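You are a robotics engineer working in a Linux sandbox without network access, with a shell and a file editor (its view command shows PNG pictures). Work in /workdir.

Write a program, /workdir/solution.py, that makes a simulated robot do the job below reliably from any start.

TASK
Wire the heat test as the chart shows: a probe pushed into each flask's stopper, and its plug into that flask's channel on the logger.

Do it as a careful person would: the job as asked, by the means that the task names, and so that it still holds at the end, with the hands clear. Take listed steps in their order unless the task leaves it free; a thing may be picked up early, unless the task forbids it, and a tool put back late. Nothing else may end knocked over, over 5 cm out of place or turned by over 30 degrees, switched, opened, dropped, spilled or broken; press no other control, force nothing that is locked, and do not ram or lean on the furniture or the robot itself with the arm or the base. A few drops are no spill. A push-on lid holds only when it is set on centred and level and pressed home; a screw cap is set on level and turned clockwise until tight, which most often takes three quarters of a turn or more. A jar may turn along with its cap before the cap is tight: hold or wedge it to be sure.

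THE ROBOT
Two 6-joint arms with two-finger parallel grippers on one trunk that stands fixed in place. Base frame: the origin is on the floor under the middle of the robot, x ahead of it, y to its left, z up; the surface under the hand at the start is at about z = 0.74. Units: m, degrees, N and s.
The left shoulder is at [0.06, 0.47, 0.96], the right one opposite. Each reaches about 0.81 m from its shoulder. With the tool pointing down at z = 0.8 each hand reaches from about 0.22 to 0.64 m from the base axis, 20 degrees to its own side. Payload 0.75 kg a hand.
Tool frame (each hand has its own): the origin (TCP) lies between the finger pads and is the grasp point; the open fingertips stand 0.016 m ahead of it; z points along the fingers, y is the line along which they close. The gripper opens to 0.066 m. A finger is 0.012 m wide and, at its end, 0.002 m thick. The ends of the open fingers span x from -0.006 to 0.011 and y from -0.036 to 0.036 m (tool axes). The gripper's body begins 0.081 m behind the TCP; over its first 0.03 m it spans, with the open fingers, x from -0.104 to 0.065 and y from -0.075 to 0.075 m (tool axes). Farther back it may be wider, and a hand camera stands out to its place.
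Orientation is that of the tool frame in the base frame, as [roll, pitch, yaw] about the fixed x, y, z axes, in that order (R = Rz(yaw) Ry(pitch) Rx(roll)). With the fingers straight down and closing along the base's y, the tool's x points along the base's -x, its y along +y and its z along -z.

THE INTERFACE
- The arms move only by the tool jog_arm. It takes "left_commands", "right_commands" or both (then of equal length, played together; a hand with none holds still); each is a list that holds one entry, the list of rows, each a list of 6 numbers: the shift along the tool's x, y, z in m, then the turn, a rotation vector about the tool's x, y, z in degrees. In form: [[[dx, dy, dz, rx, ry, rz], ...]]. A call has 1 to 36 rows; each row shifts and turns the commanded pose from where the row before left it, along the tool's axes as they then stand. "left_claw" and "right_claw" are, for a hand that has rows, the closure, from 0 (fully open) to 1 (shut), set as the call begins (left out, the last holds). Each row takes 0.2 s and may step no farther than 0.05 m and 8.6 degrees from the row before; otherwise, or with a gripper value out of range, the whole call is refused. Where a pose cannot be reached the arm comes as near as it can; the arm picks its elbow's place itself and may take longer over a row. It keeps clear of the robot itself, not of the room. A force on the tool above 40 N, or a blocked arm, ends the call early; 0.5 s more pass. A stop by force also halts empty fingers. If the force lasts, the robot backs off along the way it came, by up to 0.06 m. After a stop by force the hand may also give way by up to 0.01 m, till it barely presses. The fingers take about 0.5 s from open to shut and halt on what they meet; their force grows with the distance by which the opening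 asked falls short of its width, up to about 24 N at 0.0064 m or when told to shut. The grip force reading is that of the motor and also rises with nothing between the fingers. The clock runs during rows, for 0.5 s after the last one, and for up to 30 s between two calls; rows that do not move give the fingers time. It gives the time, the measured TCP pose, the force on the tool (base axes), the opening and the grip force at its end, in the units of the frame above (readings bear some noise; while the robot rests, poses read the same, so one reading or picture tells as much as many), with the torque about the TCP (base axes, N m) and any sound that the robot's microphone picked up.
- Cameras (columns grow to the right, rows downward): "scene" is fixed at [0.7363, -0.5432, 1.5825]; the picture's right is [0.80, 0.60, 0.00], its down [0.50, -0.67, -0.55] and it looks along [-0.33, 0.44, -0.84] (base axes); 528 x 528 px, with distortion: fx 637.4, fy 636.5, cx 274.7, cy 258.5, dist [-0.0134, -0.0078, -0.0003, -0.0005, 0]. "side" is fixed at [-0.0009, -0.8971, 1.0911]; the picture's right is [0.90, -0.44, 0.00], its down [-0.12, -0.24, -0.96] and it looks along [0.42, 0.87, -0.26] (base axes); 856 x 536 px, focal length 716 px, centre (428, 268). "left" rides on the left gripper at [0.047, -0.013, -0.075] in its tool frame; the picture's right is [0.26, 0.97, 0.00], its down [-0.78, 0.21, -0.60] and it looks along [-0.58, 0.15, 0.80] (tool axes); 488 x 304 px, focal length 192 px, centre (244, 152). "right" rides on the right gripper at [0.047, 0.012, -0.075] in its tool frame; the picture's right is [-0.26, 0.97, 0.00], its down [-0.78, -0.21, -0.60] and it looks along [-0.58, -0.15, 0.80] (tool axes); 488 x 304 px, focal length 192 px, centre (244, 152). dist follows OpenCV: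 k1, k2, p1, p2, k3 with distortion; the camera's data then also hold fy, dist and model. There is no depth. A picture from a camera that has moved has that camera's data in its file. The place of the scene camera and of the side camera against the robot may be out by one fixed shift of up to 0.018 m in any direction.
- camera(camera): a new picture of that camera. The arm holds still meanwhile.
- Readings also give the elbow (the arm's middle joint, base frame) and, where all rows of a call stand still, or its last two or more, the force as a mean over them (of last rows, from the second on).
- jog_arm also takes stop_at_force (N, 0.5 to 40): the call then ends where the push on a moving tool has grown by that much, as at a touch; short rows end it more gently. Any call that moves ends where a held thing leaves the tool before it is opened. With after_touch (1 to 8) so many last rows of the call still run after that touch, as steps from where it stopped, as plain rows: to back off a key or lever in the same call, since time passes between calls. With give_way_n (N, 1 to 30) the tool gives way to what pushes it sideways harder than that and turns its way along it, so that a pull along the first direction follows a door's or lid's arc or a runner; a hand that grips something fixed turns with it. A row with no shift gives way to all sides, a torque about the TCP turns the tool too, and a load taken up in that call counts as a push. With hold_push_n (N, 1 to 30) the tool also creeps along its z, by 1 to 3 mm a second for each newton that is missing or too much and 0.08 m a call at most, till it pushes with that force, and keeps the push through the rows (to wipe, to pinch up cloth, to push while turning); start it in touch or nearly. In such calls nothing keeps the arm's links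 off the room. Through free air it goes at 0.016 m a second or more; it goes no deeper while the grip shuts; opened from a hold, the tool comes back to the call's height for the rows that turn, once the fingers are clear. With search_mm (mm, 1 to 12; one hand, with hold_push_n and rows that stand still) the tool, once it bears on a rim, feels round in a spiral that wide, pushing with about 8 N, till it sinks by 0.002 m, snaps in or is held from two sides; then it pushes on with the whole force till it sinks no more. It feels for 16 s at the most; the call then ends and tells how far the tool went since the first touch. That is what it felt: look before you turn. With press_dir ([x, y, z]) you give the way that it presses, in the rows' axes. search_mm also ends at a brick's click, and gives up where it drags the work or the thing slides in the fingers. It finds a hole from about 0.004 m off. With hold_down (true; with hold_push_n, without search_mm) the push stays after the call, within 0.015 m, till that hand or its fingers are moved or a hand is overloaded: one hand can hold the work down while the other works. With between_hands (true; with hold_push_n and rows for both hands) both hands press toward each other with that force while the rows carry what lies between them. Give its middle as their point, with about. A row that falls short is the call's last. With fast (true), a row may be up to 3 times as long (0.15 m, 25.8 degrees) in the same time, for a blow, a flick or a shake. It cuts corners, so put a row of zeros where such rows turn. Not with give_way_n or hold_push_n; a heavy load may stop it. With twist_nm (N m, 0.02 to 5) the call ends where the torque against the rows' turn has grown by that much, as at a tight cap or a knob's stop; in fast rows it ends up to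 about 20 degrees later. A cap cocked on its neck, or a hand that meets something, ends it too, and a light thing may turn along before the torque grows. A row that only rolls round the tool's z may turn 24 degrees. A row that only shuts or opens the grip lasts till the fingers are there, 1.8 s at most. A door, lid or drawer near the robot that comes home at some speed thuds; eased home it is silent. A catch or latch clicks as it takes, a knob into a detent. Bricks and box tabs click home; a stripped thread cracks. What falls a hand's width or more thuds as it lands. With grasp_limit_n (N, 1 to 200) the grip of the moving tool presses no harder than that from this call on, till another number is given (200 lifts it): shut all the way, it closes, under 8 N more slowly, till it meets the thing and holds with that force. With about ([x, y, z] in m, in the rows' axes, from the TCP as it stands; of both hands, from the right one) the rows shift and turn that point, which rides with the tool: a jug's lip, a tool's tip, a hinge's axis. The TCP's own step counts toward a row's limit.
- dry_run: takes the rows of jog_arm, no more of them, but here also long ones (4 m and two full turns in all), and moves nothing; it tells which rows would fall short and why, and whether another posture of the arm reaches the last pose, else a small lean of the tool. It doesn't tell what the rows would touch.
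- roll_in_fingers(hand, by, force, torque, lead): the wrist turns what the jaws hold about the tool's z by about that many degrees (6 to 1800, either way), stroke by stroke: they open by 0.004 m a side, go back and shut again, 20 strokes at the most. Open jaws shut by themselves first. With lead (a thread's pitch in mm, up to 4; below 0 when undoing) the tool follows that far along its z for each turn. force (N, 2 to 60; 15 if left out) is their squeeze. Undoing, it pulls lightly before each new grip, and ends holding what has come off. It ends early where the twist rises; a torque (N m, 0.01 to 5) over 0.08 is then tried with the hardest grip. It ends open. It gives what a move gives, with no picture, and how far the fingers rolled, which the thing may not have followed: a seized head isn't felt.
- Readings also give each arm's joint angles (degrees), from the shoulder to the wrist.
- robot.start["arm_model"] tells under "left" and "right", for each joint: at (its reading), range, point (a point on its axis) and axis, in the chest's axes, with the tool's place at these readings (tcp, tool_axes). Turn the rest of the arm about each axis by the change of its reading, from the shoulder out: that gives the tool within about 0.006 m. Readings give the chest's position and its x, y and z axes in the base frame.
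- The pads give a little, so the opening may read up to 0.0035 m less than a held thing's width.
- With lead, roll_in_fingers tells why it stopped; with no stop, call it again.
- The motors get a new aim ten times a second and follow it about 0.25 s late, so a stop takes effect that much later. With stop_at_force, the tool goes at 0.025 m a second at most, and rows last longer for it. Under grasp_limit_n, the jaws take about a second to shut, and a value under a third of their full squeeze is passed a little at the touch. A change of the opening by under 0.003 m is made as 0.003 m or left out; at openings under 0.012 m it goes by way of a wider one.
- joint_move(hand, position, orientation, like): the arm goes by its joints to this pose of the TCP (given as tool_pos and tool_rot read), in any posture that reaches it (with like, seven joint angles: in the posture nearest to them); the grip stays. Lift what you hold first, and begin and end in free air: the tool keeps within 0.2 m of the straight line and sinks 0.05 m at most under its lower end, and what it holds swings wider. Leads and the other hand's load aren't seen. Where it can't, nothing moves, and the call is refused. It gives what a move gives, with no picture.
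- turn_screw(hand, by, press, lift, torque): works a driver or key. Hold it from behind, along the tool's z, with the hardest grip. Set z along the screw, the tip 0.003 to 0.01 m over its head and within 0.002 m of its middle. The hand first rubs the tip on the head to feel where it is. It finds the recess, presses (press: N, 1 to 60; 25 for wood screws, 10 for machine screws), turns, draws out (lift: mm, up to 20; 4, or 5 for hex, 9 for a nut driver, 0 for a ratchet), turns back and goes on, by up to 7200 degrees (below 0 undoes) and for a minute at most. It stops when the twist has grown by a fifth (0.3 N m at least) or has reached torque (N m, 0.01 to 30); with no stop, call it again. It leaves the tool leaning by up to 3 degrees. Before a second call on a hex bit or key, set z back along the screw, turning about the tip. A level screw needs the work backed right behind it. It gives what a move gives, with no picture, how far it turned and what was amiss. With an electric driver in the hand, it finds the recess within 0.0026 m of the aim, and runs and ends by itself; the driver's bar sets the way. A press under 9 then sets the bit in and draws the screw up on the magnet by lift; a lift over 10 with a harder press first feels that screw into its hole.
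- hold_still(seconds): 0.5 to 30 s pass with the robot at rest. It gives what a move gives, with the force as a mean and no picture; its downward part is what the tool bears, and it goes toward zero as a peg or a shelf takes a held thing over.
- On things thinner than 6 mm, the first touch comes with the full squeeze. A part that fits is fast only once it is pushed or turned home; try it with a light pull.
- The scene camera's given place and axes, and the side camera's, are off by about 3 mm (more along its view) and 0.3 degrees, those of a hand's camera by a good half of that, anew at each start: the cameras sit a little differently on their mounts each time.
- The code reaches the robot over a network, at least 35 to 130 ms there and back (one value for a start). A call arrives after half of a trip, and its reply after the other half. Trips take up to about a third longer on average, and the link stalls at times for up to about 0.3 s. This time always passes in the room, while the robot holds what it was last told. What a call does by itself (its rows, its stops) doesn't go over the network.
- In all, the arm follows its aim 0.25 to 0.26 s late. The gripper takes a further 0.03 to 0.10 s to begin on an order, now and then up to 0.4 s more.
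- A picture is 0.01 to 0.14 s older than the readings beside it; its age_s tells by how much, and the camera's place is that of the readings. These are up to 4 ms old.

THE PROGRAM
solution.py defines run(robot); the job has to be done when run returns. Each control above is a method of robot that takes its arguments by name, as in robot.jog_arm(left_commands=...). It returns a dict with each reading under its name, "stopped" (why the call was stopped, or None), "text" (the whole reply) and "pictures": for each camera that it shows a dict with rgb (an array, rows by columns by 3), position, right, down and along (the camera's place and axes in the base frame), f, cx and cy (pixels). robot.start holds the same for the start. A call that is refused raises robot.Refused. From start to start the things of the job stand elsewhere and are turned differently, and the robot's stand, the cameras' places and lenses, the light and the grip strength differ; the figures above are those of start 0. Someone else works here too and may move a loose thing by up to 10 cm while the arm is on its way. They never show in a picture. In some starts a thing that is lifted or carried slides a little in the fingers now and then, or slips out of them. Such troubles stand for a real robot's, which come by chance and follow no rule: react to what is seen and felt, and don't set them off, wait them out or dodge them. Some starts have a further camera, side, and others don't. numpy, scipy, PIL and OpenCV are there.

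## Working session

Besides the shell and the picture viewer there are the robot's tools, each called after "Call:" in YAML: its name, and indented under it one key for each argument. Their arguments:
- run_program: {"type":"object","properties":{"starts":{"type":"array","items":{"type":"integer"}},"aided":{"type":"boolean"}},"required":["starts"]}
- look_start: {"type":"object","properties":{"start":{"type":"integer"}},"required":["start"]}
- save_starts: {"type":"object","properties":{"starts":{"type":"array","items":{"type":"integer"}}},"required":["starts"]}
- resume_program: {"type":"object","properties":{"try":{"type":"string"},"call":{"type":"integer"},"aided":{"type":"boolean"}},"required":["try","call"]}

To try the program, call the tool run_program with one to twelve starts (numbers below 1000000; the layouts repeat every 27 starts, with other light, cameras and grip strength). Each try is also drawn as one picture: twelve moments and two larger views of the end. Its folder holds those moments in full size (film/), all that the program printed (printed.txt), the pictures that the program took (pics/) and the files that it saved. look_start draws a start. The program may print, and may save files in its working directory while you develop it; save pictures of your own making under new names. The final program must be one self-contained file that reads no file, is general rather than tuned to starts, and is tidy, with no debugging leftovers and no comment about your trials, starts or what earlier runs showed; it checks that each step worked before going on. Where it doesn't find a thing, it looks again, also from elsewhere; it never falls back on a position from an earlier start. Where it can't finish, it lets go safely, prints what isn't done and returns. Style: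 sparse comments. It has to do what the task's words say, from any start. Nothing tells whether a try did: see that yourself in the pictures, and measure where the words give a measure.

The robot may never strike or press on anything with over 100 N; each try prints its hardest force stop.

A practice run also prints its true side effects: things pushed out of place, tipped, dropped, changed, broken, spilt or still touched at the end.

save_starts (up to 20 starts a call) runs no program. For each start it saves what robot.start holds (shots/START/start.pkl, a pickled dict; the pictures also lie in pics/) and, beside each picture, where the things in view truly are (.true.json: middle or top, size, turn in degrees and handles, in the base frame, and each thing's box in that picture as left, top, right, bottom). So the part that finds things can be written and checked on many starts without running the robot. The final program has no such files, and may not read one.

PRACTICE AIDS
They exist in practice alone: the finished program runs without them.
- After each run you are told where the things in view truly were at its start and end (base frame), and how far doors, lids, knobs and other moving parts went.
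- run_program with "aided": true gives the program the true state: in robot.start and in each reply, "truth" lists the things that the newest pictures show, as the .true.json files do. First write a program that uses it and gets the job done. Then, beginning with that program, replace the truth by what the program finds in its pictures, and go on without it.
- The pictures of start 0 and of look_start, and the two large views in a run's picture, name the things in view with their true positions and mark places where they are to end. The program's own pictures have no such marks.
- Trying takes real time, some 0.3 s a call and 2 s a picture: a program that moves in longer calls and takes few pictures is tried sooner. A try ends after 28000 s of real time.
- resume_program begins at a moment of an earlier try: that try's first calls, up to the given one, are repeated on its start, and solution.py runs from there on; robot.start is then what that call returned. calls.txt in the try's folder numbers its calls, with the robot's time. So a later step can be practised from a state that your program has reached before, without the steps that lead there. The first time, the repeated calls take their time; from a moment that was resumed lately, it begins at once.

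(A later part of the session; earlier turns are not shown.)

```bash
cd /workdir && cat src/d_read.py src/e_room.py src/f_grasp.py
```

```text
def find_chart(points, logger):
    """Foot and normal of the leaning card behind the logger, from triangulated features."""
    local = apply(inverse(logger), points)
    points = points[(abs(local - [0.22, 0, 0.11]) < [0.18, 0.35, 0.14]).all(1)]
    if len(points) < 40:
        raise Trouble('the chart was not found')
    picks = points[np.random.default_rng(0).integers(len(points), size=(2000, 3))]
    normals = unit(np.cross(picks[:, 1] - picks[:, 0], picks[:, 2] - picks[:, 0]) + 1e-12)
    normals *= -np.sign(normals[:, :1])
    on = abs(points @ normals.T - (picks[:, 0] * normals).sum(1)) < 0.003
    card = points[on[:, (on.sum(0) * (normals[:, 0] < -0.6) * (normals[:, 2] > 0.2)).argmax()]]
    middle = card.mean(0)
    normal = np.linalg.svd(card - middle, full_matrices=False)[2][2]
    normal *= -np.sign(normal[0])
    down = np.cross(unit(np.cross(Z, normal)), normal)
    return middle + down * (logger[2, 3] - LOGGER_HEIGHT - middle[2]) / down[2], normal


def ink_of(rgb, size):
    """0 on the paper, near 1 on print narrower than size."""
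    grey = np.nan_to_num(rgb.max(-1))
    paper = ndimage.uniform_filter(ndimage.grey_closing(grey, size), size // 2)
    return np.clip(1 - grey / (paper + 1), 0, 1)


def glyph(ink, blob):
    """A digit's picture, brought to a standard place and size."""
    ink = ndimage.binary_dilation(blob, iterations=2) * ramp(ink / np.percentile(ink[blob], 85), 0.25, 0.9)
    places = np.dstack(np.mgrid[:ink.shape[0], :ink.shape[1]])
    middle = np.tensordot(ink, places, 2) / ink.sum()
    spread = np.sqrt(np.tensordot(ink, (places - middle) ** 2, 2) / ink.sum())
    grid = np.dstack(np.mgrid[-2.1:2.1:42j, -2.4:2.4:28j]) * spread + middle
    picture = ndimage.map_coordinates(ink, np.moveaxis(grid, -1, 0), order=1)
    return unit((ndimage.gaussian_filter(picture, 1.3) - ndimage.gaussian_filter(picture, 5)).ravel())


def socket_labels(shots, logger, sockets):
    labels = []
    back, right = logger[:3, 0], -logger[:3, 1]
    for socket in sockets:
        ink = ink_of(mosaic(shots, sheet(socket + 0.048 * back - 0.015 * right, -back, right, (0.037, 0.03), 0.0005), 3), 30)
        blobs, count = ndimage.label(ink > 0.5 * ink[12:-12].max())
        if not count:
            raise Trouble("the logger's labels were not legible")
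        labels.append(glyph(ink, blobs == 1 + np.bincount(blobs[12:-12].ravel(), minlength=count + 1)[1:].argmax()))
    return np.array(labels)


def chart_columns(shots, foot, normal):
    """For each column of the chart, its large digit and the colour of the flask drawn above it."""
    right = unit(np.cross(Z, normal))
    down = np.cross(right, normal)
    rgb = mosaic(shots, sheet(foot - 0.3 * down - 0.4 * right, down, right, (0.3, 0.8), 0.001), 3)
    ink = ink_of(rgb, 24)
    blobs, _ = ndimage.label(ndimage.binary_opening(ink > 0.42, np.ones((2, 2))))
    columns = []
    for k, (rows, cols) in enumerate(ndimage.find_objects(blobs), 1):
        height, width = rows.stop - rows.start, cols.stop - cols.start
        row, col = (rows.start + rows.stop) // 2, (cols.start + cols.stop) // 2
        if not (34 < height < 54 and 10 < width < 36 and 200 < row < 275 and 40 < col < 760):
            continue
        paper = np.median(rgb[row - 70:row - 38, col - 30:col + 30], (0, 1))
        icon = np.median(rgb[row - 145:row - 105, col - 7:col + 8], (0, 1))
        if (blobs[rows, cols] == k).mean() > 0.35 and paper.min() > 0.75 * paper.max() and np.isfinite(icon).all():
            columns.append((row, glyph(ink, blobs == k), icon / paper))
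    line = np.median([row for row, _, _ in columns] or 0)
    return [column[1:] for column in columns if abs(column[0] - line) < 10]


def flask_colour(shots, hole):
    colours = []
    for shot in shots:
        facing = unit((shot.origin - hole) * [1, 1, 0])
        points = hole + FLASK_RADIUS * facing - np.linspace(0.04, 0.09, 6)[:, None] * Z
        if facing[0] < -0.55 and 0.07 < length((shot.origin - hole)[:2]) < 0.4 and shot.sees(points).all():
            colours.append(shot.sample(points))
    if not colours:
        raise Trouble("a flask's colour was not seen")
    return np.median(np.vstack(colours), 0)


def colour_marks(colours):
    colours = np.array(colours) / np.max(colours) + 0.06
    light = np.log(colours.max(1, keepdims=True))
    return np.hstack([colours / colours.sum(1, keepdims=True), 0.15 * (light - light.mean())])


def pair_up(cost):
    """The cheapest column for each row, and how much dearer any other choice would be."""
    rows, columns = linear_sum_assignment(cost)
    others = []
    for i, j in zip(rows, columns):
        barred = cost.copy()
        barred[i, j] = 1e3
        others.append(barred[linear_sum_assignment(barred)].sum())
    return columns, min(others) - cost[rows, columns].sum()


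def read_chart(shots, room):
    """Pairs of a socket's index and the index of the flask that belongs to it."""
    columns = chart_columns(shots, *room.chart)
    if len(columns) != len(room.holes) or not columns:
        raise Trouble(f'{len(columns)} entries were seen on the chart, and {len(room.holes)} flasks')
    digits, icons = zip(*columns)
    likeness = np.array(digits) @ socket_labels(shots, room.logger_frame(), room.sockets).T
    sockets, digit_margin = pair_up(1 - likeness)
    flasks, colour_margin = pair_up(length(
        colour_marks(icons)[:, None] - colour_marks([flask_colour(shots, hole) for hole in room.holes])))
    debug('chart', likeness[np.arange(len(sockets)), sockets].round(2), round(digit_margin, 2), round(colour_margin, 2))
    if digit_margin < 0.05 or colour_margin < 0.1:
        raise Trouble('the chart was not clearly legible')
    return sorted(zip(sockets, flasks))


def box_points(low, high, step=0.014):
    """Points on the faces of a box."""
    axes = [np.linspace(a, b, max(2, int((b - a) / step) + 2)) for a, b in zip(low, high)]
    points = np.stack(np.meshgrid(*axes), -1).reshape(-1, 3)
    return points[((points == low) | (points == high)).any(1)]


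BODY = np.vstack([box_points((-0.032, -0.076, -0.111), (0.037, 0.076, -0.080), 0.02),
                  box_points((-0.106, -0.022, -0.138), (-0.050, 0.022, -0.094), 0.025),
                  box_points((0.036, -0.026, -0.090), (0.064, 0.026, -0.062), 0.03),
                  box_points((-0.040, -0.040, -0.235), (0.040, 0.040, -0.120), 0.05)])


def finger_points(width):
    return np.array([(0.002 + x * (0.006 + min(0.36 * d, 0.022)), y * (width / 2 + thick), 0.016 - d)
                     for d in (0, 0.005, 0.012, 0.022, 0.035, 0.05, 0.065, 0.08) for x in (-1, 0, 1) for y in (-1, 1)
                     for thick in (0, 0.002 + min(0.5 * d, 0.036))])


def post_distance(points, top, radius):
    return np.maximum(length(points[..., :2] - top[:2]) - radius, points[..., 2] - top[2])


def rod_distance(points, a, b, radius):
    t = np.clip((points - a) @ (b - a) / ((b - a) @ (b - a)), 0, 1)
    return length(points - a - t[..., None] * (b - a)) - radius


def parked(arm):
    return pose([0.30, 0.42 * arm.sign, 1.08], aimed(0, 0))


class Room:
    """What the hands have to keep clear of."""
    DECK_FRONT, DECK_TOP = 0.18, 0.835

    def __init__(self, arms):
        self.arms = arms
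        self.table = 0.74
        self.holes = []
        self.sockets = None
        self.chart = None
        self.standing = []
        self.clutter = np.zeros((0, 3))
        self.views = {}

    def other(self, arm):
        return self.arms[arm is self.arms[0]]

    def logger_frame(self):
        """At the middle of the sockets; x leads away from the robot."""
        left = unit((self.sockets[0] - self.sockets[-1]) * [1, 1, 0])
        return pose(self.sockets.mean(0), np.c_[np.cross(left, Z), left, Z])

    def distance(self, points):
        """From points to the nearest thing that stands on the table or belongs to the robot's stand."""
        gaps = [np.maximum(points[..., 0] - self.DECK_FRONT, points[..., 2] - self.DECK_TOP)]
        gaps += [post_distance(points, arm.kin.shoulder + 0.04 * Z, 0.085) for arm in self.arms]
        for hole in self.holes:
            gaps += [post_distance(points, hole, STOPPER_RADIUS),
                     post_distance(points, hole - 0.016 * Z, FLASK_RADIUS + 0.003)]
        gaps += [post_distance(points, top, RADIUS) for top in self.standing]
        if self.sockets is not None:
            local = apply(inverse(self.logger_frame()), points)
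            gaps.append((abs(local - [0.035, 0, -LOGGER_HEIGHT]) - [0.061, 0.126, LOGGER_HEIGHT]).max(-1))
        if self.chart is not None:
            foot, normal = self.chart
            gaps.append(np.maximum((points - foot) @ normal, points[..., 2] - foot[2] - 0.28))
        return np.min(gaps, 0)

    def clearance(self, arm, q, width, load=None, alone=False):
        """The least gap around the arm, its hand and its load for each row of joint angles."""
        elbow, wrist, tool = arm.kin.joints(q + arm.calibration[:6])
        fingers = finger_points(width) if load is None else np.vstack([finger_points(width), load])
        body = apply(tool, BODY)
        points = np.concatenate([body, apply(tool, fingers)], 1)
        forearm = np.linspace(elbow, wrist, 6, axis=1)
        gaps = [self.distance(points).min(1), self.distance(forearm).min(1) - 0.04,
                body[..., 2].min(1) - self.table, points[..., 2].min(1) - self.table + 0.008]
        if not alone:
            other = self.other(arm)
            elbow, wrist, tool = other.kin.joints(other.q)
            both = np.concatenate([body[:, ::3], forearm], 1)
            gaps += [rod_distance(both, elbow, wrist, 0.08).min(1), rod_distance(both, wrist, tool[:3, 3], 0.11).min(1)]
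        return np.min(gaps, 0)

    def passable(self, arm, stops, load):
        """Whether a path through these joint angles stays clear, with more margin away from its ends."""
        q = np.vstack([np.linspace(a, b, 2 + int(abs(b - a).max() / (2.5 * DEG))) for a, b in zip(stops, stops[1:])])
        gap = self.clearance(arm, q, arm.width, load)
        gone = np.r_[0, np.cumsum(length(np.diff(arm.kin.tool(q)[:, :3, 3], axis=0)))]
        ends = np.minimum(gap[0] + 0.25 * np.maximum(gone - 0.1, 0), gap[-1] + 0.25 * np.maximum(gone[-1] - gone - 0.1, 0))
        return (gap > np.minimum(0.022, 0.75 * ends - 0.002)).all()

    def route(self, arm, T, load=None, tether=None):
        """Joint angles that lead over or around what is in the way, or None; tether is a place to stay near."""
        goal = arm.solve(T)

        def detours(T):
            found = [(0, [])]
            for up in (0.04, 0.09, 0.15, 0.22, 0.3):
                for inward in (0, 0.4, 0.8):
                    p = T[:3, 3] + up * Z + inward * ([0.33, 0.3 * arm.sign, 0] - T[:3, 3] * [1, 1, 0])
                    if tether is not None:
                        slack = max(0.47, length(T[:3, 3] - tether) - 0.3 * up)
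                        p = tether + unit(p - tether) * min(length(p - tether), slack)
                    q = arm.solve(pose(p, T[:3, :3]))
                    if arm.kin.room(q) > 2 * DEG and p[2] < 1.16:
                        found.append((length(p - T[:3, 3]), [q]))
            return found

        if arm.kin.room(goal) > 0:
            routes = [(a + b, out + back + [goal]) for a, out in detours(arm.tool()) for b, back in detours(T)]
            for _, stops in sorted(routes, key=lambda route: route[0]):
                if self.passable(arm, [arm.q] + stops, load):
                    return stops

    def travel(self, arm, T, load=None, tether=None):
        """Carry the hand to a pose, if need be after moving the other hand aside."""
        other, stops = self.other(arm), self.route(arm, T, load, tether)
        if not stops and not other.holds():
            for q in self.route(other, parked(other)) or ():
                other.move(q, 0.035)
            stops = self.route(arm, T, load, tether)
        if not stops:
            raise Trouble(f'no free way for the {arm.side} hand')
        for q in stops:
            arm.move(q, 0.035 if load is None else 0.022)

    def park(self, arm):
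        self.travel(arm, parked(arm))

    def viewpoint(self, arm, points, used):
        """The hand pose, away from the used ones, that shows most of these points on the table; and which it shows."""
        if arm not in self.views:
            x, y, z, yaw, tilt = (v.ravel() for v in np.meshgrid(
                np.arange(0.26, 0.62, 0.07), np.arange(-0.05, 0.56, 0.075), (0.22, 0.28, 0.34),
                np.radians([-90, -45, 0, 45, 90]), np.radians([-35, -15, 10])))
            T = pose(np.c_[x, arm.sign * y, self.table + z], aimed(yaw, tilt))
            T = T[arm.kin.room(arm.solve(T)) > 10 * DEG]
            self.views[arm] = T[self.clearance(arm, arm.solve(T), arm.OPENING, alone=True) > 0.05]
        T = self.views[arm]
        cameras = T @ arm.eye()
        sights = cameras[:, None, :3, 3] - points
        shows = (length(sights) < 0.43) & (unit(sights)[..., 2] > 0.7)
        for corner in 0.036 * heading(np.arange(4) * np.pi / 2):
            local = apply(inverse(cameras), points + corner)
            shows &= arm.lens.free(arm.lens.centre + arm.lens.f * local[..., :2] / np.maximum(local[..., 2:], 1e-3))
        view, point = np.nonzero(shows)
        lines = points[point, None] + np.linspace(0.1, 0.8, 8)[:, None] * sights[view, point, None]
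        shows[view, point] = (self.distance(lines) > 0.004).all(1)
        worth = (shows * (1 + 0.1 / length(sights))).sum(1) - 0.2 * abs(arm.solve(T) - arm.q).max(1)
        best = np.argsort(-worth)[:200]
        worth[best] += 100 * (self.clearance(arm, arm.solve(T[best]), arm.OPENING, alone=not self.other(arm).holds()) > 0.03)
        for earlier in used:
            worth[length(cameras[:, :3, 3] - earlier) < 0.07] = -np.inf
        return T[worth.argmax()], shows[worth.argmax()]


Grasp = namedtuple('Grasp', 'tilt bank skew depth')
Hold = namedtuple('Hold', 'front axis')
WORK_TILT = 41 * DEG
GAPE = 0.027
SETBACK = 0.0145
MM = 4  # samples in a millimetre of a strip


def grasp_pose(kind, centre, axis, grasp):
    """The tool pose for a grasp, with the camera on the side of the tip; also where the part then lies in the hand."""
    tilt, bank, skew, depth = (np.asarray(v, float) for v in grasp)
    R = aimed(np.arctan2(axis[..., 1], axis[..., 0]) + np.pi + skew, -tilt, bank)
    along = np.stack([np.cos(tilt), 0 * tilt, np.sin(tilt)], -1)
    share = ramp(tilt, 0, 25 * DEG)[..., None]
    pinch = 0.016 * Z + (0.002 - 0.006 * share) * X - depth[..., None] * np.cross(along, Y)
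    setback = kind.body / 2 + share * (SETBACK - kind.body / 2)
    T = pose(centre + axis * (kind.body / 2 - setback) - (R @ pinch[..., None])[..., 0], R)
    return T, Hold(pinch + setback * along, along)


def part_points(kind, front, axis):
    return front + np.linspace(-kind.body - BOOT, kind.pin, 9)[:, None] * axis


def grasp_choices(working):
    """Grasps that suit the insertion, or any that will do to shift a part; best first."""
    tilts, banks, skews = ((41, 45, 38), (0, 8, 15, 21), (0, 8, 15)) if working else (
        (-20, 0, 20, 35), (0, 10, 20, 28, 35), (0, 12, 24))
    rows = np.array([(t, b * i, s * j) for t in tilts for b in banks for s in skews
                     for i in (1, -1)[:1 + (b > 0)] for j in (1, -1)[:1 + (s > 0)]], float)
    cost = abs(rows - [tilts[0] if working else 15, 0, 0]) @ [1.5 if working else 0.3, 1.2, 1]
    tilt, bank, skew = np.radians(rows[np.argsort(cost)]).T
    depth = np.minimum((RADIUS - 0.0095 * np.sin(abs(bank))) / np.cos(bank), 0.0055)
    return Grasp(tilt, bank, skew, depth), np.sort(cost)


def plan_grasp(room, arm, kind, part, others, working):
    """The cheapest grasp that is in reach and free of collision, with its cost; None if there is none."""
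    grasps, cost = grasp_choices(working)
    T, _ = grasp_pose(kind, part.centre, part.axis, grasps)
    q, above = arm.solve(T), arm.solve(shifted(T, 0.05 * Z))
    slack = np.minimum(arm.kin.room(q), arm.kin.room(above))
    ok = np.flatnonzero(slack > 4 * DEG)
    if not len(ok):
        return None
    gap = np.minimum(*(room.clearance(arm, joints[ok], GAPE, alone=True) for joints in (q, above)))
    cost = cost[ok] + 2000 * np.maximum(0.012 - gap, 0) + np.maximum(12 - slack[ok] / DEG, 0)
    hand = apply(T[ok], np.vstack([finger_points(GAPE), BODY]))
    for other in others:
        near = rod_distance(hand, other.centre - 0.018 * other.axis, other.centre + 0.018 * other.axis, RADIUS).min(1)
        cost += 4000 * np.maximum(0.002 - near, 0)
    cost[gap < 0.0045] = np.inf
    best = cost.argmin()
    return (Grasp(*(v[ok[best]] for v in grasps)), cost[best]) if np.isfinite(cost[best]) else None


def plan_place(room, arm, kind, part, others, grasp, tether):
    """Where to lay a held part, near its old place, so that it is easy to take for the insertion."""
    x, y, angle = (v.ravel() for v in np.meshgrid(
        np.arange(0.24, 0.5, 0.02), np.arange(0.08, 0.53, 0.02), np.radians(np.arange(15, 121, 15))))
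    centre, axis = np.c_[x, arm.sign * y, np.full(len(x), room.table + RADIUS)], heading(arm.sign * angle)
    spine = centre[:, None] + np.linspace(-0.04, kind.body / 2 + kind.pin, 6)[:, None] * axis[:, None]
    cost = length(centre - part.centre) + 0.06 * length(axis - part.axis) + 10 * np.maximum(0.02 - room.distance(spine).min(1), 0)
    things = np.vstack([room.clutter] + [part_points(kind, p.centre + p.axis * kind.body / 2, p.axis) for p in others])
    if len(things):
        cost += 10 * np.maximum(0.035 - KDTree(things).query(spine)[0].min(1), 0)
    if tether is not None:
        cost += 10 * np.maximum(length(centre - tether) - 0.52, 0)
    for way in (grasp, Grasp(*(v[0] for v in grasp_choices(True)[0]))):
        T = grasp_pose(kind, centre, axis, way)[0]
        slack = np.minimum(*(arm.kin.room(arm.solve(shifted(T, up * Z))) for up in (0, 0.05)))
        ok = slack > 4 * DEG
        cost[ok] += np.maximum(12 * DEG - slack[ok], 0) + 40 * np.maximum(
            0.014 - room.clearance(arm, arm.solve(T[ok]), GAPE, alone=True), 0) * (way is not grasp)
        cost[~ok] = np.inf
    return Part(centre[cost.argmin()], axis[cost.argmin()], part.score) if np.isfinite(cost.min()) else part


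def window(profile, first, last):
    """Means over a window that runs from first to last samples ahead, along the first axis."""
    return np.roll(ndimage.uniform_filter1d(profile, last - first + 1, 0), -((first + last + 1) // 2), 0)


def part_strip(shots, kind, hold):
    """Points of the tool frame along and across a part, and how each picture shows them."""
    strip = sheet(hold.front - (kind.body + 0.04) * hold.axis - 0.012 * Y, hold.axis, Y,
                  (kind.body + kind.pin + 0.07, 0.0241), 0.001 / MM)
    rgb = np.stack([shot.sample(apply(shot.tool, strip)) for shot in shots], 2)
    tone = ndimage.gaussian_filter(np.sqrt(rgb), (1, 1, 0, 0))
    return strip, rgb, tone, np.median(length(window(tone, 1, MM) - window(tone, -MM, -1)), -1)


def rear_rim(kind, rgb, tone, step):
    """Row and lane of a strip at which the black boot meets the body."""
    light = ndimage.uniform_filter1d(np.median(tone.max(-1), -1), 2 * MM, 1)
    cable = ndimage.maximum_filter1d(np.median(orange(rgb), -1), 3 * MM, 1)
    rim = np.minimum(window(light, MM, 5 * MM), window(light, 1, MM)) - np.maximum(
        window(light, -MM, -1), window(light, -9 * MM, -MM))
    rim = rim * (0.3 + window(cable, -17 * MM, -14 * MM))
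    rim = ndimage.uniform_filter1d(rim, 5 * MM, 1)[22 * MM:58 * MM, 8 * MM:16 * MM]
    if rim.max() < 1:
        raise Trouble(f'the {kind.name} is not seen between the fingers')
    row, lane = np.add(np.unravel_index(rim.argmax(), rim.shape), (22 * MM, 8 * MM))
    return row - MM + step[row - MM:row + MM, lane - MM:lane + MM + 1].mean(1).argmax(), lane


def rear_shift(shot, kind, hold):
    """How far a part's rear end lies behind where the hold puts it."""
    return 0.04 - rear_rim(kind, *part_strip([shot], kind, hold)[1:])[0] / MM / 1000


def landmarks(shots, kind, hold):
    """Points of the tool frame in line with a held part's rear rim, front rim and tip; and whether the tip was clear."""
    strip, rgb, tone, step = part_strip(shots, kind, hold)
    row, lane = rear_rim(kind, rgb, tone, step)
    first = row + round((kind.body * 1000 - 2) * MM)
    shoulders = step[first:first + 9 * MM][:, lane + np.r_[-4 * MM:-3 * MM + 1, 3 * MM:4 * MM + 1]]
    front = first + shoulders.mean(1).argmax()
    shaft, ahead = window(tone, -4 * MM, -MM), window(tone, 2, 2 * MM)
    sides = [np.roll(shaft, k * 3 * MM, 1) for k in (-1, 1)]
    end = np.min([length(shaft - other) for other in sides + [ahead]], 0) + length(window(tone, -MM, -1) - window(tone, 1, MM))
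    end = np.median(end - np.mean([length(side - ahead) for side in sides], 0), -1)
    end = ndimage.gaussian_filter(end, (0.5, 2)) * np.exp(-(np.linspace(-12, 12, end.shape[1]) / 5) ** 2)
    first = front + round(kind.pin * 600 * MM)
    end = end[first:first + round(kind.pin * 700 * MM)]
    tip = tuple(np.add(np.unravel_index(end.argmax(), end.shape), (first, 0)))
    debug('marks', np.round(np.array([(row, lane), (front, lane), tip]) / MM - [kind.body * 1000 + 40, 12], 2).tolist(), round(end.max(), 1))
    return np.array([strip[row, lane], strip[front, lane], strip[tip]]), end.max() > 1.5


def measure_hold(shots, kind, hold):
    """Where the held part lies in the hand, starting from where it was thought to be."""
    eye = shots[0].arm.eye()[:3, 3]
    marks, tip_seen = landmarks(shots, kind, hold)
    ways = np.array([hold.axis, Y, np.cross(Y, hold.axis)])

    def moved(x):
        axis = rotation(x[3] * Y) @ unit(hold.axis + x[4] * Y)
        return Hold(hold.front + x[:3] @ ways + SETBACK * (axis - hold.axis), axis)

    def misses(x):
        front, axis = moved(x)
        up = np.cross(Y, axis)
        points = np.array([front - (kind.body + 0.0003) * axis + 0.0072 * up, front + 0.0061 * up,
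                           front + (kind.pin - 0.0003) * axis])
        off = np.cross(unit(points - eye), unit(marks - eye))
        off /= [[0.02, 0.003, 0.02], [0.02, 0.005, 0.02], [0.002, 0.002, 0.002] if tip_seen else [1, 1, 1]]
        return np.r_[off.ravel(), x / [0.004, 0.001, 0.0012, 4 * DEG, 2 * DEG]]

    fit = least_squares(misses, np.zeros(5), x_scale=[0.001] * 3 + [0.02] * 2)
    debug('hold', (fit.x[:3] * 1e3).round(1), (fit.x[3:] / DEG).round(1), round(fit.cost, 1))
    return moved(fit.x)


def stands_proud(shot, kind, spot):
    """How much higher than home a part stands in the opening at a spot."""
    into_hand = inverse(shot.tool)
    return rear_shift(shot, kind, Hold(apply(into_hand, spot), into_hand[:3, :3] @ -Z))
```

```bash
cd /workdir && cat src/g_fit.py src/h_loose.py src/i_job.py
```

```text
def upright(yaw, hold):
    """The hand's orientation that points a held part straight down."""
    R = aimed(yaw, np.arctan2(hold.axis[0], hold.axis[2]))
    return rotation(np.cross(R @ hold.axis, -Z)) @ R


class Fitting:
    """Puts the part that an arm holds into the opening at a spot."""

    def __init__(self, room, arm, kind, hold, spot):
        self.room, self.arm, self.kind, self.spot = room, arm, kind, spot
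        self.sag = arm.sag()
        yaws = np.radians(np.arange(-60, 61, 5))
        R = np.array([upright(yaw, hold) for yaw in yaws])
        high, low = (arm.solve(placed(hold.front, spot + up * Z, R)) for up in (kind.pin + 0.02, 0.008))
        slack = np.minimum(arm.kin.room(high), arm.kin.room(low)) / DEG
        ok = np.flatnonzero(slack > 2)
        if not len(ok):
            raise Trouble(f'the opening for a {kind.name} is out of reach')
        gap = room.clearance(arm, low[ok], GAPE, alone=True)
        self.yaw = yaws[ok[(np.minimum(slack[ok], 25) - 0.15 * abs(yaws[ok] / DEG) + 3000 * np.minimum(gap, 0.008)).argmax()]]
        self.ahead, self.aside = heading(self.yaw), heading(self.yaw + arm.sign * np.pi / 2)
        self.take(hold)
        debug('yaw', round(self.yaw / DEG), 'slack', slack[yaws == self.yaw].round(), 'gap', gap[yaws[ok] == self.yaw])

    def take(self, hold):
        self.hold, self.tip, self.R = hold, hold.front + self.kind.pin * hold.axis, upright(self.yaw, hold)
        if not 0.007 < (hold.front - [-0.004, 0, 0.016]) @ hold.axis < self.kind.body - 0.006:
            raise Trouble(f'a {self.kind.name} has slid in the fingers')

    def where(self):
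        return apply(self.arm.tool(), self.tip)

    def local(self, v):
        return (np.array([self.ahead, self.aside, Z]) @ v * 1e3).round(1)

    def at(self, place):
        return placed(self.tip, place, self.R)

    def line_up(self, tether):
        """Hold the tip before plain ground beside the opening and measure both."""
        shots = []
        sight = self.R @ unit(self.tip - self.arm.eye()[:3, 3])
        aside = np.sign(self.kind.beside) * (self.kind.opening[0] * 1.7 + 0.006) * self.aside
        for side, back in ((1, 0.05), (-0.9, 0.04), (1, 0.03)):
            T = self.at(self.spot + side * aside - back * sight - 0.12 * self.kind.pin * self.ahead)
            if not shots:
                self.room.travel(self.arm, T, part_points(self.kind, *self.hold), tether)
            self.arm.glide(T)
            shots.append(self.arm.shoot())
        self.take(measure_hold(shots, self.kind, self.hold))
        seen = [(shot, find_spot(shot, self.spot, self.kind.opening, 0.009, 3)) for shot in shots]
        debug('spots', [None if s is None else ((s - self.spot) * 1e3).round(1).tolist()[:2] for _, s in seen])
        seen = [(shot.origin, unit(spot - shot.origin)) for shot, spot in seen if spot is not None]
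        if len(seen) < 2:
            raise Trouble(f'the opening for a {self.kind.name} is not where it was')
        return np.median([origin + ray * (ray @ (self.spot - origin)) for origin, ray in seen], 0)

    def press(self, axis, force, by):
        """Step down while bearing on the tip with a force; returns how far it sank."""
        arm, start = self.arm, self.where()
        T = self.at(np.r_[(start + axis)[:2] / 2, start[2] - by])
        arm.move(arm.solve(T), 0.006, self.sag + arm.sag_under(self.tip, force))
        return (start - self.where())[2]

    def tap(self, place, floor):
        """Let the tip down on a place; True if it goes on to the floor instead of bearing."""
        self.arm.glide(self.at(place + 0.008 * Z))
        self.arm.settle(self.at(place + 0.005 * Z), self.tip, 0.0015, 2)
        self.sag, pressed = self.arm.sag(), 0
        while pressed < (0.005 if self.arm.force[2] > 5 else 0.01) and self.where()[2] > floor:
            height = self.where()[2] - 0.0018
            self.arm.glide(self.at(np.r_[place[:2], height]), 0.004)
            pressed = max(0, pressed + self.where()[2] - height)
        debug('tap', self.local(self.where() - place), self.arm.force)
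        return self.where()[2] <= floor

    def lift_off(self):
        self.arm.relax(self.sag)
        self.arm.glide(self.at(self.where() + 0.005 * Z))

    def find_mouth(self, spot):
        """Touch down beside the opening, and see from there where the tip has to go; None if the part has shifted."""
        if self.tap(spot + self.kind.beside * self.aside, spot[2] - 0.008):
            self.lift_off()
            return None
        level, shot = self.where()[2], self.arm.shoot()
        self.lift_off()
        sight = unit(spot - shot.origin)
        mouth = find_spot(shot, spot + sight * (level - spot[2]) / sight[2], self.kind.opening, 0.005, 3)
        shift = rear_shift(shot, self.kind, self.hold)
        debug('mouth', None if mouth is None else self.local(mouth - spot), 'shift', round(shift * 1e3, 1))
        return mouth if abs(shift) < 0.0015 else None

    def feel_for(self, mouth):
        """Tap where the opening is likeliest, ruling out each place that bears; True once the tip is in."""
        spring = 0.025 * self.kind.pin * unit((self.arm.kin.shoulder - mouth) * [1, 1, 0])
        points, floor = level_sheet(mouth, 0.006, 0.00025), mouth[2] - 0.002
        chance = np.exp(-(length(points - mouth - spring) / 0.0018) ** 2)
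        for _ in range(9):
            place = points.reshape(-1, 3)[ndimage.gaussian_filter(chance, 3).argmax()]
            self.tap(place, floor)
            for force in (5, 7, 9):
                if floor < self.where()[2] < mouth[2] - 0.0006:
                    self.press(self.where(), -force * Z, 0.001)
                    debug('  chamfer', self.local(self.where() - mouth))
            debug('  aim', self.local(place - mouth), 'at', self.local(self.where() - mouth))
            if self.where()[2] <= floor:
                self.spot = place
                return True
            chance *= 1 - 0.85 * np.exp(-(length((points - (place + self.where()) / 2)[..., :2]) / 0.0011) ** 4)
            self.lift_off()
        return False

    def enter(self, tether):
        """Get the tip into the opening, whose place is then known."""
        for _ in range(3):
            mouth = self.find_mouth(self.line_up(tether))
            if mouth is not None and self.feel_for(mouth):
                return
        raise Trouble(f'a {self.kind.name} did not find its opening')

    def push(self):
        """Push straight down, rocking the part when it sticks; True if it snapped home."""
        force, sunk, snapped = 3, 0.002, False
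        for step in range(70):
            rock = 0.4 * max(force - 7, 0) * heading(self.yaw + np.pi + 2.4 * step)
            sunk = self.press(self.spot, rock - force * Z, np.clip(1.5 * sunk, 0.001, 0.005))
            force = max(0, force + 3 - 1200 * sunk)
            short = self.where()[2] - self.spot[2] + self.kind.pin
            debug('  push', self.local(self.where() - self.spot), self.arm.force, round(force), (rotation_vector(self.arm.tool()[:3, :3] @ self.R.T) / DEG).round(1), self.arm.snapped)
            if snapped or short < -0.005 or force > (17 if short < 0.001 else 27) or length(self.arm.force) > 32:
                break
            snapped = self.arm.snapped
        return snapped or self.arm.snapped

    def let_go(self):
        """Open the fingers and draw them back from around the standing part."""
        self.arm.relax(self.sag)
        self.arm.jaws(GAPE)
        self.arm.glide(shifted(self.arm.tool(), 0.004 * Z - 0.03 * self.ahead))
        self.arm.glide(shifted(self.arm.tool(), 0.01 * Z - 0.04 * self.ahead), 0.02)

    def seat(self):
        """Push the part home and let go; take a new grip and push again while it stands proud."""
        for _ in range(4):
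            snapped = self.push()
            self.let_go()
            self.arm.jaws(self.arm.OPENING)
            proud = stands_proud(self.arm.shoot(), self.kind, self.spot)
            debug('seat', snapped, round(proud * 1e3, 1))
            if proud < (0.004 if snapped else 0.002):
                return True
            T = self.at(self.spot + (proud - self.kind.pin) * Z)
            self.arm.jaws(GAPE)
            self.arm.glide(shifted(T, 0.002 * Z - 0.025 * self.ahead))
            self.arm.glide(T)
            self.arm.settle(T, self.hold.front, 0.001)
            self.sag = self.arm.sag()
            self.arm.jaws(0)
        self.let_go()
        return False


class Loose:
    """The parts of one kind that still lie on the table, each under a number that stays with it."""

    def __init__(self, room, kind, arm):
        self.room, self.kind, self.arm = room, kind, arm
        self.parts, self.seen = {}, set()

    def note(self, shots, count):
        """Number the parts that these pictures show, and keep numbers for those still to be found."""
        centre = np.array([0.38, 0.32 * self.arm.sign, self.room.table + RADIUS])
        parts = distinct([part for shot in shots if shot.arm is self.arm for part in self.find(shot, centre, (0.22, 0.32))])
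        self.parts = dict(enumerate((parts + [Part(centre, self.arm.sign * Y, 0)] * count)[:count]))

    def others(self, number):
        return [part for n, part in self.parts.items() if n != number]

    def plan(self, number, working):
        return plan_grasp(self.room, self.arm, self.kind, self.parts[number], self.others(number), working)

    def find(self, shot, centre, half):
        parts = find_parts(shot, self.kind, np.r_[centre[:2], self.room.table + RADIUS], half)
        return [part for part in parts if part.score > 0.25 and self.room.distance(part.centre + 0.02 * Z) > 0]

    def look(self, arm, points, used, found):
        """Take one more picture of some of these points; returns those that it could not show."""
        T, shown = self.room.viewpoint(arm, points, used)
        if not shown.any():
            return points[:0]
        if arm.width < arm.OPENING - 0.005:
            arm.jaws(arm.OPENING)
        self.room.travel(arm, T)
        shot = arm.shoot()
        used.append(shot.origin)
        found[:] = distinct(found + self.find(shot, shot.origin, 0.28))
        return points[~shown]

    def match(self, found):
        """Give the found parts their numbers, so that as few as possible have moved."""
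        if not found:
            return {}
        numbers = list(self.parts)
        cost = [[np.sqrt(length(old.centre - new.centre) + 0.02 * length(old.axis - new.axis) + 0.002) - 0.01 * new.score
                 for new in found] for old in self.parts.values()]
        return {numbers[i]: found[j] for i, j in zip(*linear_sum_assignment(cost))}

    def scan(self, wanted):
        """Bring the places up to date, searching ever wider until the wanted parts are seen; returns the numbers seen."""
        found, used = [], []
        points = np.array([part.centre for part in self.parts.values()])
        while len(points) and len(found) < len(self.parts):
            points = self.look(self.arm, points, used, found)
        moved = [(self.parts[n].centre, part.centre) for n, part in self.match(found).items()]
        moved = [old for old, new in moved if length(new - old) > 0.05]
        if moved:
            self.look(self.arm, np.array(moved), used, found)
        for reach, looks in ((0.0, 2), (0.12, 4), (0.35, 8), (1.0, 12)):
            missing = [number for number in self.parts if number not in self.match(found)]
            if not missing or (reach > 0.12 and not set(missing) & set(wanted)):
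                break
            centres = np.array([self.parts[number].centre for number in missing])
            grid = sheet([0.2, -0.62, centres[0, 2]], X, Y, (0.56, 1.25), 0.05).reshape(-1, 3)
            points = np.vstack([centres, grid[(length(grid[:, None] - centres).min(1) < reach) & (self.room.distance(grid) > 0)]])
            for _ in range(looks):
                if len(points) and len(found) < len(self.parts):
                    points = self.look(self.arm, points, used, found)
        seen = self.match(found)
        debug('scan', self.kind.name, len(used), 'looks;', {n: ((seen[n].centre - p.centre)[:2] * 1e3).round().tolist() if n in seen else None for n, p in self.parts.items()}, len(found))
        self.parts.update(seen)
        self.seen = set(seen)
        return self.seen


# x, y, z, yaw, tilt and bank of the left hand; the right one mirrors them.
SURVEY = [(0.30, 0.20, 1.05, 0, -10, 0), (0.40, 0.16, 1.04, -30, -15, 0), (0.42, 0.14, 1.00, -15, 20, 0),
          (0.34, 0.20, 1.00, 10, 35, 0), (0.42, 0.30, 1.08, -35, 30, 0), (0.36, 0.36, 1.12, -40, 0, -20),
          (0.42, 0.40, 1.02, 0, -15, 0), (0.28, 0.40, 1.00, 20, -20, 0), (0.30, 0.30, 0.98, -70, -35, 0),
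          (0.38, 0.26, 1.00, -90, -45, 0), (0.36, 0.18, 1.06, -90, -20, 20), (0.30, 0.14, 1.10, -45, 5, 15)]


def sweep(arm, offset):
    """Pictures of the table from many sides."""
    arm.jaws(arm.OPENING)
    shots = [arm.shoot()]
    for x, y, z, yaw, tilt, bank in SURVEY:
        R = aimed(arm.sign * yaw * DEG, tilt * DEG, arm.sign * bank * DEG)
        arm.move(arm.solve(pose(np.add([x, y, z], offset) * [1, arm.sign, 1], R)), 0.035)
        shots.append(arm.shoot())
    return shots


class Job:
    def __init__(self, robot):
        self.arms = self.left, self.right = [Arm(robot, side) for side in ('left', 'right')]
        self.room = Room(self.arms)
        self.probes = self.plugs = self.held = None
        self.wiring = []
        self.partner = {}
        self.plugged = {}
        self.undone = []

    def survey(self):
        """Calibrate both arms, find the logger, the flasks and the leads, and read the chart."""
        for arm in self.arms:
            arm.move(arm.solve(parked(arm)), 0.035)
        for offset in ((0, 0, 0), (0.015, -0.03, 0.01), (-0.02, 0.03, 0.015), (0, -0.06, 0.02)):
            self.room, shots = Room(self.arms), []
            for arm in self.arms:
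                shots += sweep(arm, offset)
                self.room.park(arm)
            try:
                return self.understand(shots)
            except Trouble as trouble:
                print(f'Looking again: {trouble}.')
        raise Trouble('the bench could not be made out')

    def understand(self, shots):
        room, points = self.room, calibrate(self.arms, shots)
        room.sockets = find_sockets(shots, np.array([0.52, -0.08, room.table + LOGGER_HEIGHT]), (0.17, 0.42))
        if room.sockets is None:
            raise Trouble('the logger was not found')
        room.table = np.median(room.sockets[:, 2]) - LOGGER_HEIGHT
        holes = find_flasks(shots, np.array([0.54, 0.22, room.table + FLASK_HEIGHT]), (0.16, 0.36))
        room.holes = sorted(holes, key=lambda hole: length(hole - room.sockets[0]))
        room.chart = find_chart(points, room.logger_frame())
        room.clutter = find_clutter(shots, room.table)
        self.wiring = read_chart(shots, room)
        self.probes, self.plugs = Loose(room, PROBE, self.left), Loose(room, PLUG, self.right)
        for loose in (self.probes, self.plugs):
            loose.note(shots, len(self.wiring))
        debug('table', room.table, 'wiring', np.array(self.wiring).T.tolist(), [[p.centre[:2].round(3).tolist() for p in l.parts.values()] for l in (self.probes, self.plugs)])

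    def pinch(self, loose, number, grasp):
        """Come down on a part, looking again on the way, shut the fingers on it and lift it a little."""
        arm, kind = loose.arm, loose.kind

        def above(height):
            part = loose.parts[number]
            return shifted(grasp_pose(kind, part.centre, part.axis, grasp)[0], height * Z)

        def look_again():
            old = loose.parts[number]
            near = [part for part in loose.find(arm.shoot(), old.centre, 0.012) if part.axis @ old.axis > 0.95]
            if not near:
                raise Trouble(f'a {kind.name} is not where it was')
            debug('refind', ((near[0].centre - old.centre) * 1e3).round(1), round(np.cross(old.axis, near[0].axis)[2] / DEG, 1), round(near[0].score, 1))
            loose.parts[number] = near[0]

        debug('== grasp', kind.name, number, loose.parts[number].centre[:2], loose.parts[number].axis[:2].round(2), (np.array(grasp[:3]) / DEG).round())
        hold = grasp_pose(kind, Z, X, grasp)[1]
        arm.jaws(GAPE)
        self.room.travel(arm, above(0.05))
        look_again()
        arm.glide(above(0.022))
        look_again()
        arm.glide(above(0.005))
        arm.settle(above(0), hold.front, 0.0015)
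        debug('down', ((apply(arm.tool(), hold.front) - apply(above(0), hold.front)) * 1e3).round(1))
        self.held = loose, number, grasp
        arm.jaws(0)
        debug('width', arm.width)
        if not arm.holds():
            raise Trouble(f'the fingers did not close on a {kind.name} alone')
        arm.glide(above(0.02))
        return hold

    def tether(self, loose, number):
        """Where the other end of a probe's lead is fixed."""
        for socket, probe in self.plugged.items():
            if loose is self.probes and probe == number:
                return self.room.sockets[socket] + 0.05 * Z

    def lay_down(self):
        """Put the held part on a free place where it is easy to take."""
        (loose, number, grasp), room = self.held, self.room
        arm, kind, tether = loose.arm, loose.kind, self.tether(loose, number)
        part = plan_place(room, arm, kind, loose.parts[number], loose.others(number), grasp, tether)
        debug('lay down', kind.name, number, part.centre[:2], part.axis[:2].round(2))
        T, hold = grasp_pose(kind, part.centre, part.axis, grasp)
        room.travel(arm, shifted(T, 0.035 * Z), part_points(kind, *hold), tether)
        loose.parts[number] = part
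        arm.glide(shifted(T, 0.012 * Z))
        arm.glide(shifted(T, 0.002 * Z), 0.004)
        self.release(arm)

    def release(self, arm):
        self.held = None
        arm.jaws(max(GAPE, arm.width + 0.005) if arm.width < 0.05 else arm.OPENING)
        if self.room.table + 0.05 > arm.tool()[2, 3]:
            arm.glide(shifted(arm.tool(), 0.04 * Z))

    def take(self, loose, number):
        """Pick a part up for its insertion; one that lies awkwardly is first laid elsewhere."""
        if number not in loose.scan([number]):
            raise Trouble(f'a {loose.kind.name} was not found')
        fine, rough = loose.plan(number, True), loose.plan(number, False)
        debug('plans', fine and round(fine[1]), rough and round(rough[1]))
        if rough and (not fine or fine[1] > rough[1] + 25):
            self.pinch(loose, number, rough[0])
            self.lay_down()
            loose.scan([number])
            fine = loose.plan(number, True)
        if not fine:
            raise Trouble(f'a {loose.kind.name} lies where it cannot be gripped')
        return self.pinch(loose, number, fine[0])

    def tug(self, hold):
        """Draw the held plug along its lead until one probe follows; returns that probe's number."""
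        free = [n for n in self.probes.parts if n not in self.partner.values()]
        if len(free) == 1:
            return free[0]
        for _ in range(6):
            before, known = dict(self.probes.parts), self.probes.seen
            away = unit((self.right.tool()[:3, 3] - np.mean([before[n].centre for n in free], 0)) * [0.3, 1, 0])
            self.room.travel(self.right, shifted(self.right.tool(), 0.03 * away), part_points(PLUG, *hold))
            known = known & self.probes.scan(free)
            gone = {n: (self.probes.parts[n].centre - before[n].centre) @ away for n in free}
            first, second = sorted(free, key=gone.get)[::-1][:2]
            if known >= set(free) and 0.009 < gone[first] < 0.05 and gone[second] < 0.4 * gone[first]:
                return first
        raise Trouble('no single probe followed a plug')

    def insert(self, loose, number, hold, spot):
        """Put the held part into the opening at a spot; True if it went home."""
        arm, kind = loose.arm, loose.kind
        arm.glide(shifted(arm.tool(), 0.04 * Z), 0.015)
        fitting = Fitting(self.room, arm, kind, measure_hold([arm.shoot()], kind, hold), spot)
        fitting.enter(self.tether(loose, number))
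        self.held = None
        home = fitting.seat()
        self.room.standing.append(spot + (kind.body + BOOT) * Z)
        del loose.parts[number]
        return home

    def plug_in(self, socket):
        plugs = self.plugs
        if len(self.probes.parts) > len(self.partner) + 1:
            self.probes.scan(self.probes.parts)
        plans = {n: plugs.plan(n, True) for n in plugs.parts}
        number = min(plans, key=lambda n: (plans[n][1] if plans[n] else 60) / 200 - plugs.parts[n].centre[0])
        hold = self.take(plugs, number)
        if number not in self.partner:
            self.partner[number] = self.tug(hold)
            debug('partner', self.partner)
        home = self.insert(plugs, number, hold, self.room.sockets[socket])
        self.plugged[socket] = self.partner[number]
        return home

    def probe_in(self, socket, flask):
        number = self.plugged[socket]
        return self.insert(self.probes, number, self.take(self.probes, number), self.room.holes[flask])

    def free_hands(self):
        """After a mishap, put down or let go of whatever the fingers have."""
        for arm in self.arms:
            try:
                if self.held and self.held[0].arm is arm and arm.holds():
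                    self.lay_down()
            except Trouble as trouble:
                print(f'Letting go: {trouble}.')
            if arm.width < GAPE + 0.005:
                self.release(arm)

    def persist(self, what, step, *args):
        """Try a step until it works, and note it if it does not."""
        for _ in range(8):
            try:
                if step(*args):
                    return
                break
            except Trouble as trouble:
                print(f'Trying again with {what}: {trouble}.')
                self.free_hands()
        self.undone.append(what)

    def wire(self):
        for socket, _ in self.wiring:
            self.persist(f'the plug for socket {socket + 1}', self.plug_in, socket)
        self.room.park(self.right)
        for socket, flask in sorted(self.wiring, key=lambda pair: pair[1]):
            if socket in self.plugged:
                self.persist(f'the probe for socket {socket + 1}', self.probe_in, socket, flask)
        self.room.park(self.left)


def run(robot):
    job = Job(robot)
    job.survey()
    job.wire()
    print('Not done: ' + ', '.join(job.undone) + '.' if job.undone else 'All leads are wired as the chart shows.')
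```

```bash
cd /workdir && cat dev/head.py dev/off.py dev/lg.sh dev/pv.py dev/sub.py; ls runs | tail -20; ls
```

```text
import sys, pickle, time, traceback
np.set_printoptions(precision=4, suppress=True, linewidth=200)
class Rec:
    def __init__(s, robot):
        s.r = robot; s.start = robot.start; s.Refused = robot.Refused; s.log = []; s.npic = 0; s.old = []
        if RESUME:
            s.start, log = pickle.load(open('/workdir/runs/%s/rec.pkl' % RESUME[0], 'rb')); s.old = log[:int(RESUME[1])]
    def __getattr__(s, name):
        def call(**kw):
            if len(s.log) < len(s.old):
                entry = s.old[len(s.log)]; assert entry[0] == name, ('replay', len(s.log), entry[0], name); s.log.append(entry)
                if isinstance(entry[2], str): raise s.Refused(entry[2])
                for k, v in kw.items():
                    if k.endswith('commands') and (np.shape(v) != np.shape(entry[1][k]) or abs(np.array(v) - entry[1][k]).max() > 2e-3): print('REPLAY DIFFERS')
                r = dict(entry[2]); r['pictures'] = {k: {**p, 'rgb': cv2.imdecode(p['rgb'], 1)} for k, p in r['pictures'].items()}
                s.npic += bool(r['pictures']); s.last = r
                return r
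            try: r = getattr(s.r, name)(**kw)
            except s.Refused as e:
                s.log.append((name, kw, str(e))); raise
            c = dict(r); c['pictures'] = {k: {**p, 'rgb': cv2.imencode('.png', np.asarray(p['rgb']))[1]} for k, p in (r.get('pictures') or {}).items()}
            s.npic += bool(c['pictures']); s.log.append((name, kw, c)); s.last = r
            return r
        return call
_run = run
def run(robot):
    rec = Rec(robot); old = sys.stdout
    class Out:
        def __init__(s): s.f = open('out.txt', 'w', buffering=1); s.nl = True
        def write(s, t):
            if s.nl and t: s.f.write('[c%d p%d] ' % (len(rec.log), rec.npic))
            s.f.write(t); s.nl = t.endswith('\n') if t else s.nl
        def flush(s): pass
    sys.stdout = Out()
    try: _run(rec)
    except Exception: print(traceback.format_exc())
    finally:
        sys.stdout = old
        pickle.dump((rec.start, rec.log), open('rec.pkl', 'wb'))
        print('\n'.join(l[:200] for l in open('out.txt').read().split('\n') if re.search('] (Trying|Looking|Letting|Not done|All leads|Traceback|lay down)', l))[-1500:])
import re
import sys,glob,pickle,json,time
sys.path.insert(0,'/workdir')
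from build import src
exec(compile(src,'/workdir/v/src.py','exec')); open('/workdir/v/src.py','w').write(src)
debug=print
np.set_printoptions(precision=4,suppress=True,linewidth=200)
class End(Exception): pass
class Replay:
    class Refused(Exception): pass
    def __init__(s,d):
        s.dir=glob.glob("/workdir/runs/"+(f"{int(d):03d}_*" if ":" not in str(d) else "%03d_start%s"%(int(d.split(":")[0]),d.split(":")[1])))[0]; s.start,s.log=pickle.load(open(s.dir+'/rec.pkl','rb')); s.i=0; s.npic=0
    def reply(s,i):
        r=s.log[i][2]
        if isinstance(r,str): raise s.Refused(r)
        r=dict(r); r['pictures']={k:{**p,'rgb':cv2.imdecode(p['rgb'],1)} for k,p in r['pictures'].items()}; return r
    def pics(s): return [(i,k,p) for i,l in enumerate(s.log) if l[0]=='camera' for k,p in s.reply(i)['pictures'].items()]
    def __getattr__(s,name):
        def call(**kw):
            if s.i>=len(s.log) or s.log[s.i][0]!=name: raise End((s.i,name))
            s.i+=1; s.npic+=name=='camera'; s.last=s.reply(s.i-1); return s.last
        return call
def show(ims,cols=3,scale=1,name='a',labels=None):
    ims=[cv2.resize(np.ascontiguousarray(i if i.ndim==3 else np.dstack([i]*3)).clip(0,255).astype('uint8'),None,fx=scale,fy=scale,interpolation=cv2.INTER_CUBIC if scale>1 else cv2.INTER_AREA) for i in ims]
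    for k,i in enumerate(ims): cv2.putText(i,str(k if labels is None else labels[k]),(3,i.shape[0]-5),0,0.5,(255,255,0),1)
    H=max(i.shape[0] for i in ims);W=max(i.shape[1] for i in ims)
    ims=[cv2.copyMakeBorder(i,0,H-i.shape[0],0,W-i.shape[1],0) for i in ims]
    while len(ims)%cols: ims.append(ims[0]*0)
    cv2.imwrite(f'/workdir/v/{name}.png',np.vstack([np.hstack(ims[i:i+cols]) for i in range(0,len(ims),cols)])[...,::-1])
def load(d):
    r=Replay(d); arms=[Arm(r,s) for s in('left','right')]; shots=[]
    for i,(name,kw,rep) in enumerate(r.log):
        if name=='camera' and kw['camera'] in('left','right'):
            a=arms[kw['camera']=='right']; p=r.reply(i)['pictures'][a.side]
            if a.mount is None: a.mount=inverse(a.kin.tool(a.q))@camera_pose(p)
            s=Shot(a,p); s.truth=rep.get('truth'); s.call=i; shots.append(s)
        elif isinstance(rep,dict) and 'left_tool_pos' in rep:
            for a in arms: a.read(rep)
    return r,arms,shots
def grid(x0,x1,y0,y1,z,res):
    Xs,Ys=np.meshgrid(np.arange(x1,x0,-res),np.arange(y1,y0,-res),indexing='ij'); return np.dstack([Xs,Ys,Xs*0+z])
import io,contextlib,os
def loadcal(d):
    r,arms,shots=load(d); f=r.dir+'/cal.pkl'
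    if os.path.exists(f):
        for a,c in zip(arms,pickle.load(open(f,'rb'))): a.calibration=c
    else:
        with contextlib.redirect_stdout(io.StringIO()): calibrate(arms,shots[:26])
        pickle.dump([a.calibration for a in arms],open(f,'wb'))
    for s in shots: s.locate()
    return r,arms,shots
#!/bin/bash
# lg.sh RUN:START from to [grep -v pattern]
d=$(printf "runs/%03d_start%s" ${1%%:*} ${1##*:})
grep -v -E "${4:-push|marks|refind| down \[|width|hold |yaw|spots|tap }" /workdir/$d/out.txt | sed 's/  */ /g; s/\.0\b//g; s/-0\b\([],]\)/0\1/g' | awk -F'[c ]' -v a=$2 -v b=$3 '$2>=a&&$2<=b' | cut -c1-${W:-150}
# pv.py [scale cols] RUN:START/pic ...   (pic numbers as in out.txt)
exec(open('/workdir/dev/off.py').read())
a=sys.argv[1:]; scale,cols=float(a[0]),int(a[1]); ims=[]; R={}; lab=[]
for t in a[2:]:
    if '/' in t: d,t=t.split('/')
    if d not in R: r=Replay(d); R[d]=r,[i for i,l in enumerate(r.log) if l[0]=='camera']
    r,idx=R[d]; ims.append(list(r.reply(idx[int(t)-1])['pictures'].values())[0]['rgb']); lab.append(d+'/'+t)
show(ims,cols,scale,labels=lab)
def sub(f,a,b,n=1):
    s=open('/workdir/src/'+f).read(); assert s.count(a)>=1,(f,a); open('/workdir/src/'+f,'w').write(s.replace(a,b) if n==0 else s.replace(a,b,n))
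def between(f,a,b,new):
    s=open('/workdir/src/'+f).read(); i=s.index(a); j=s.index(b,i+len(a)) if b else len(s); open('/workdir/src/'+f,'w').write(s[:i]+new+s[j:])
007_start21
008_start21
009_start0
009_start10
009_start20
009_start3
010_start21
011_start15
012_start15
013_start15
014_start15
015_start15
016_start15
017_start15
018_start15
019_start15
020_start0
020_start10
020_start20
020_start3
build.py
dev
pics
runs
sheet.py
shots
solution.py
src
start0
truth.py
v
```

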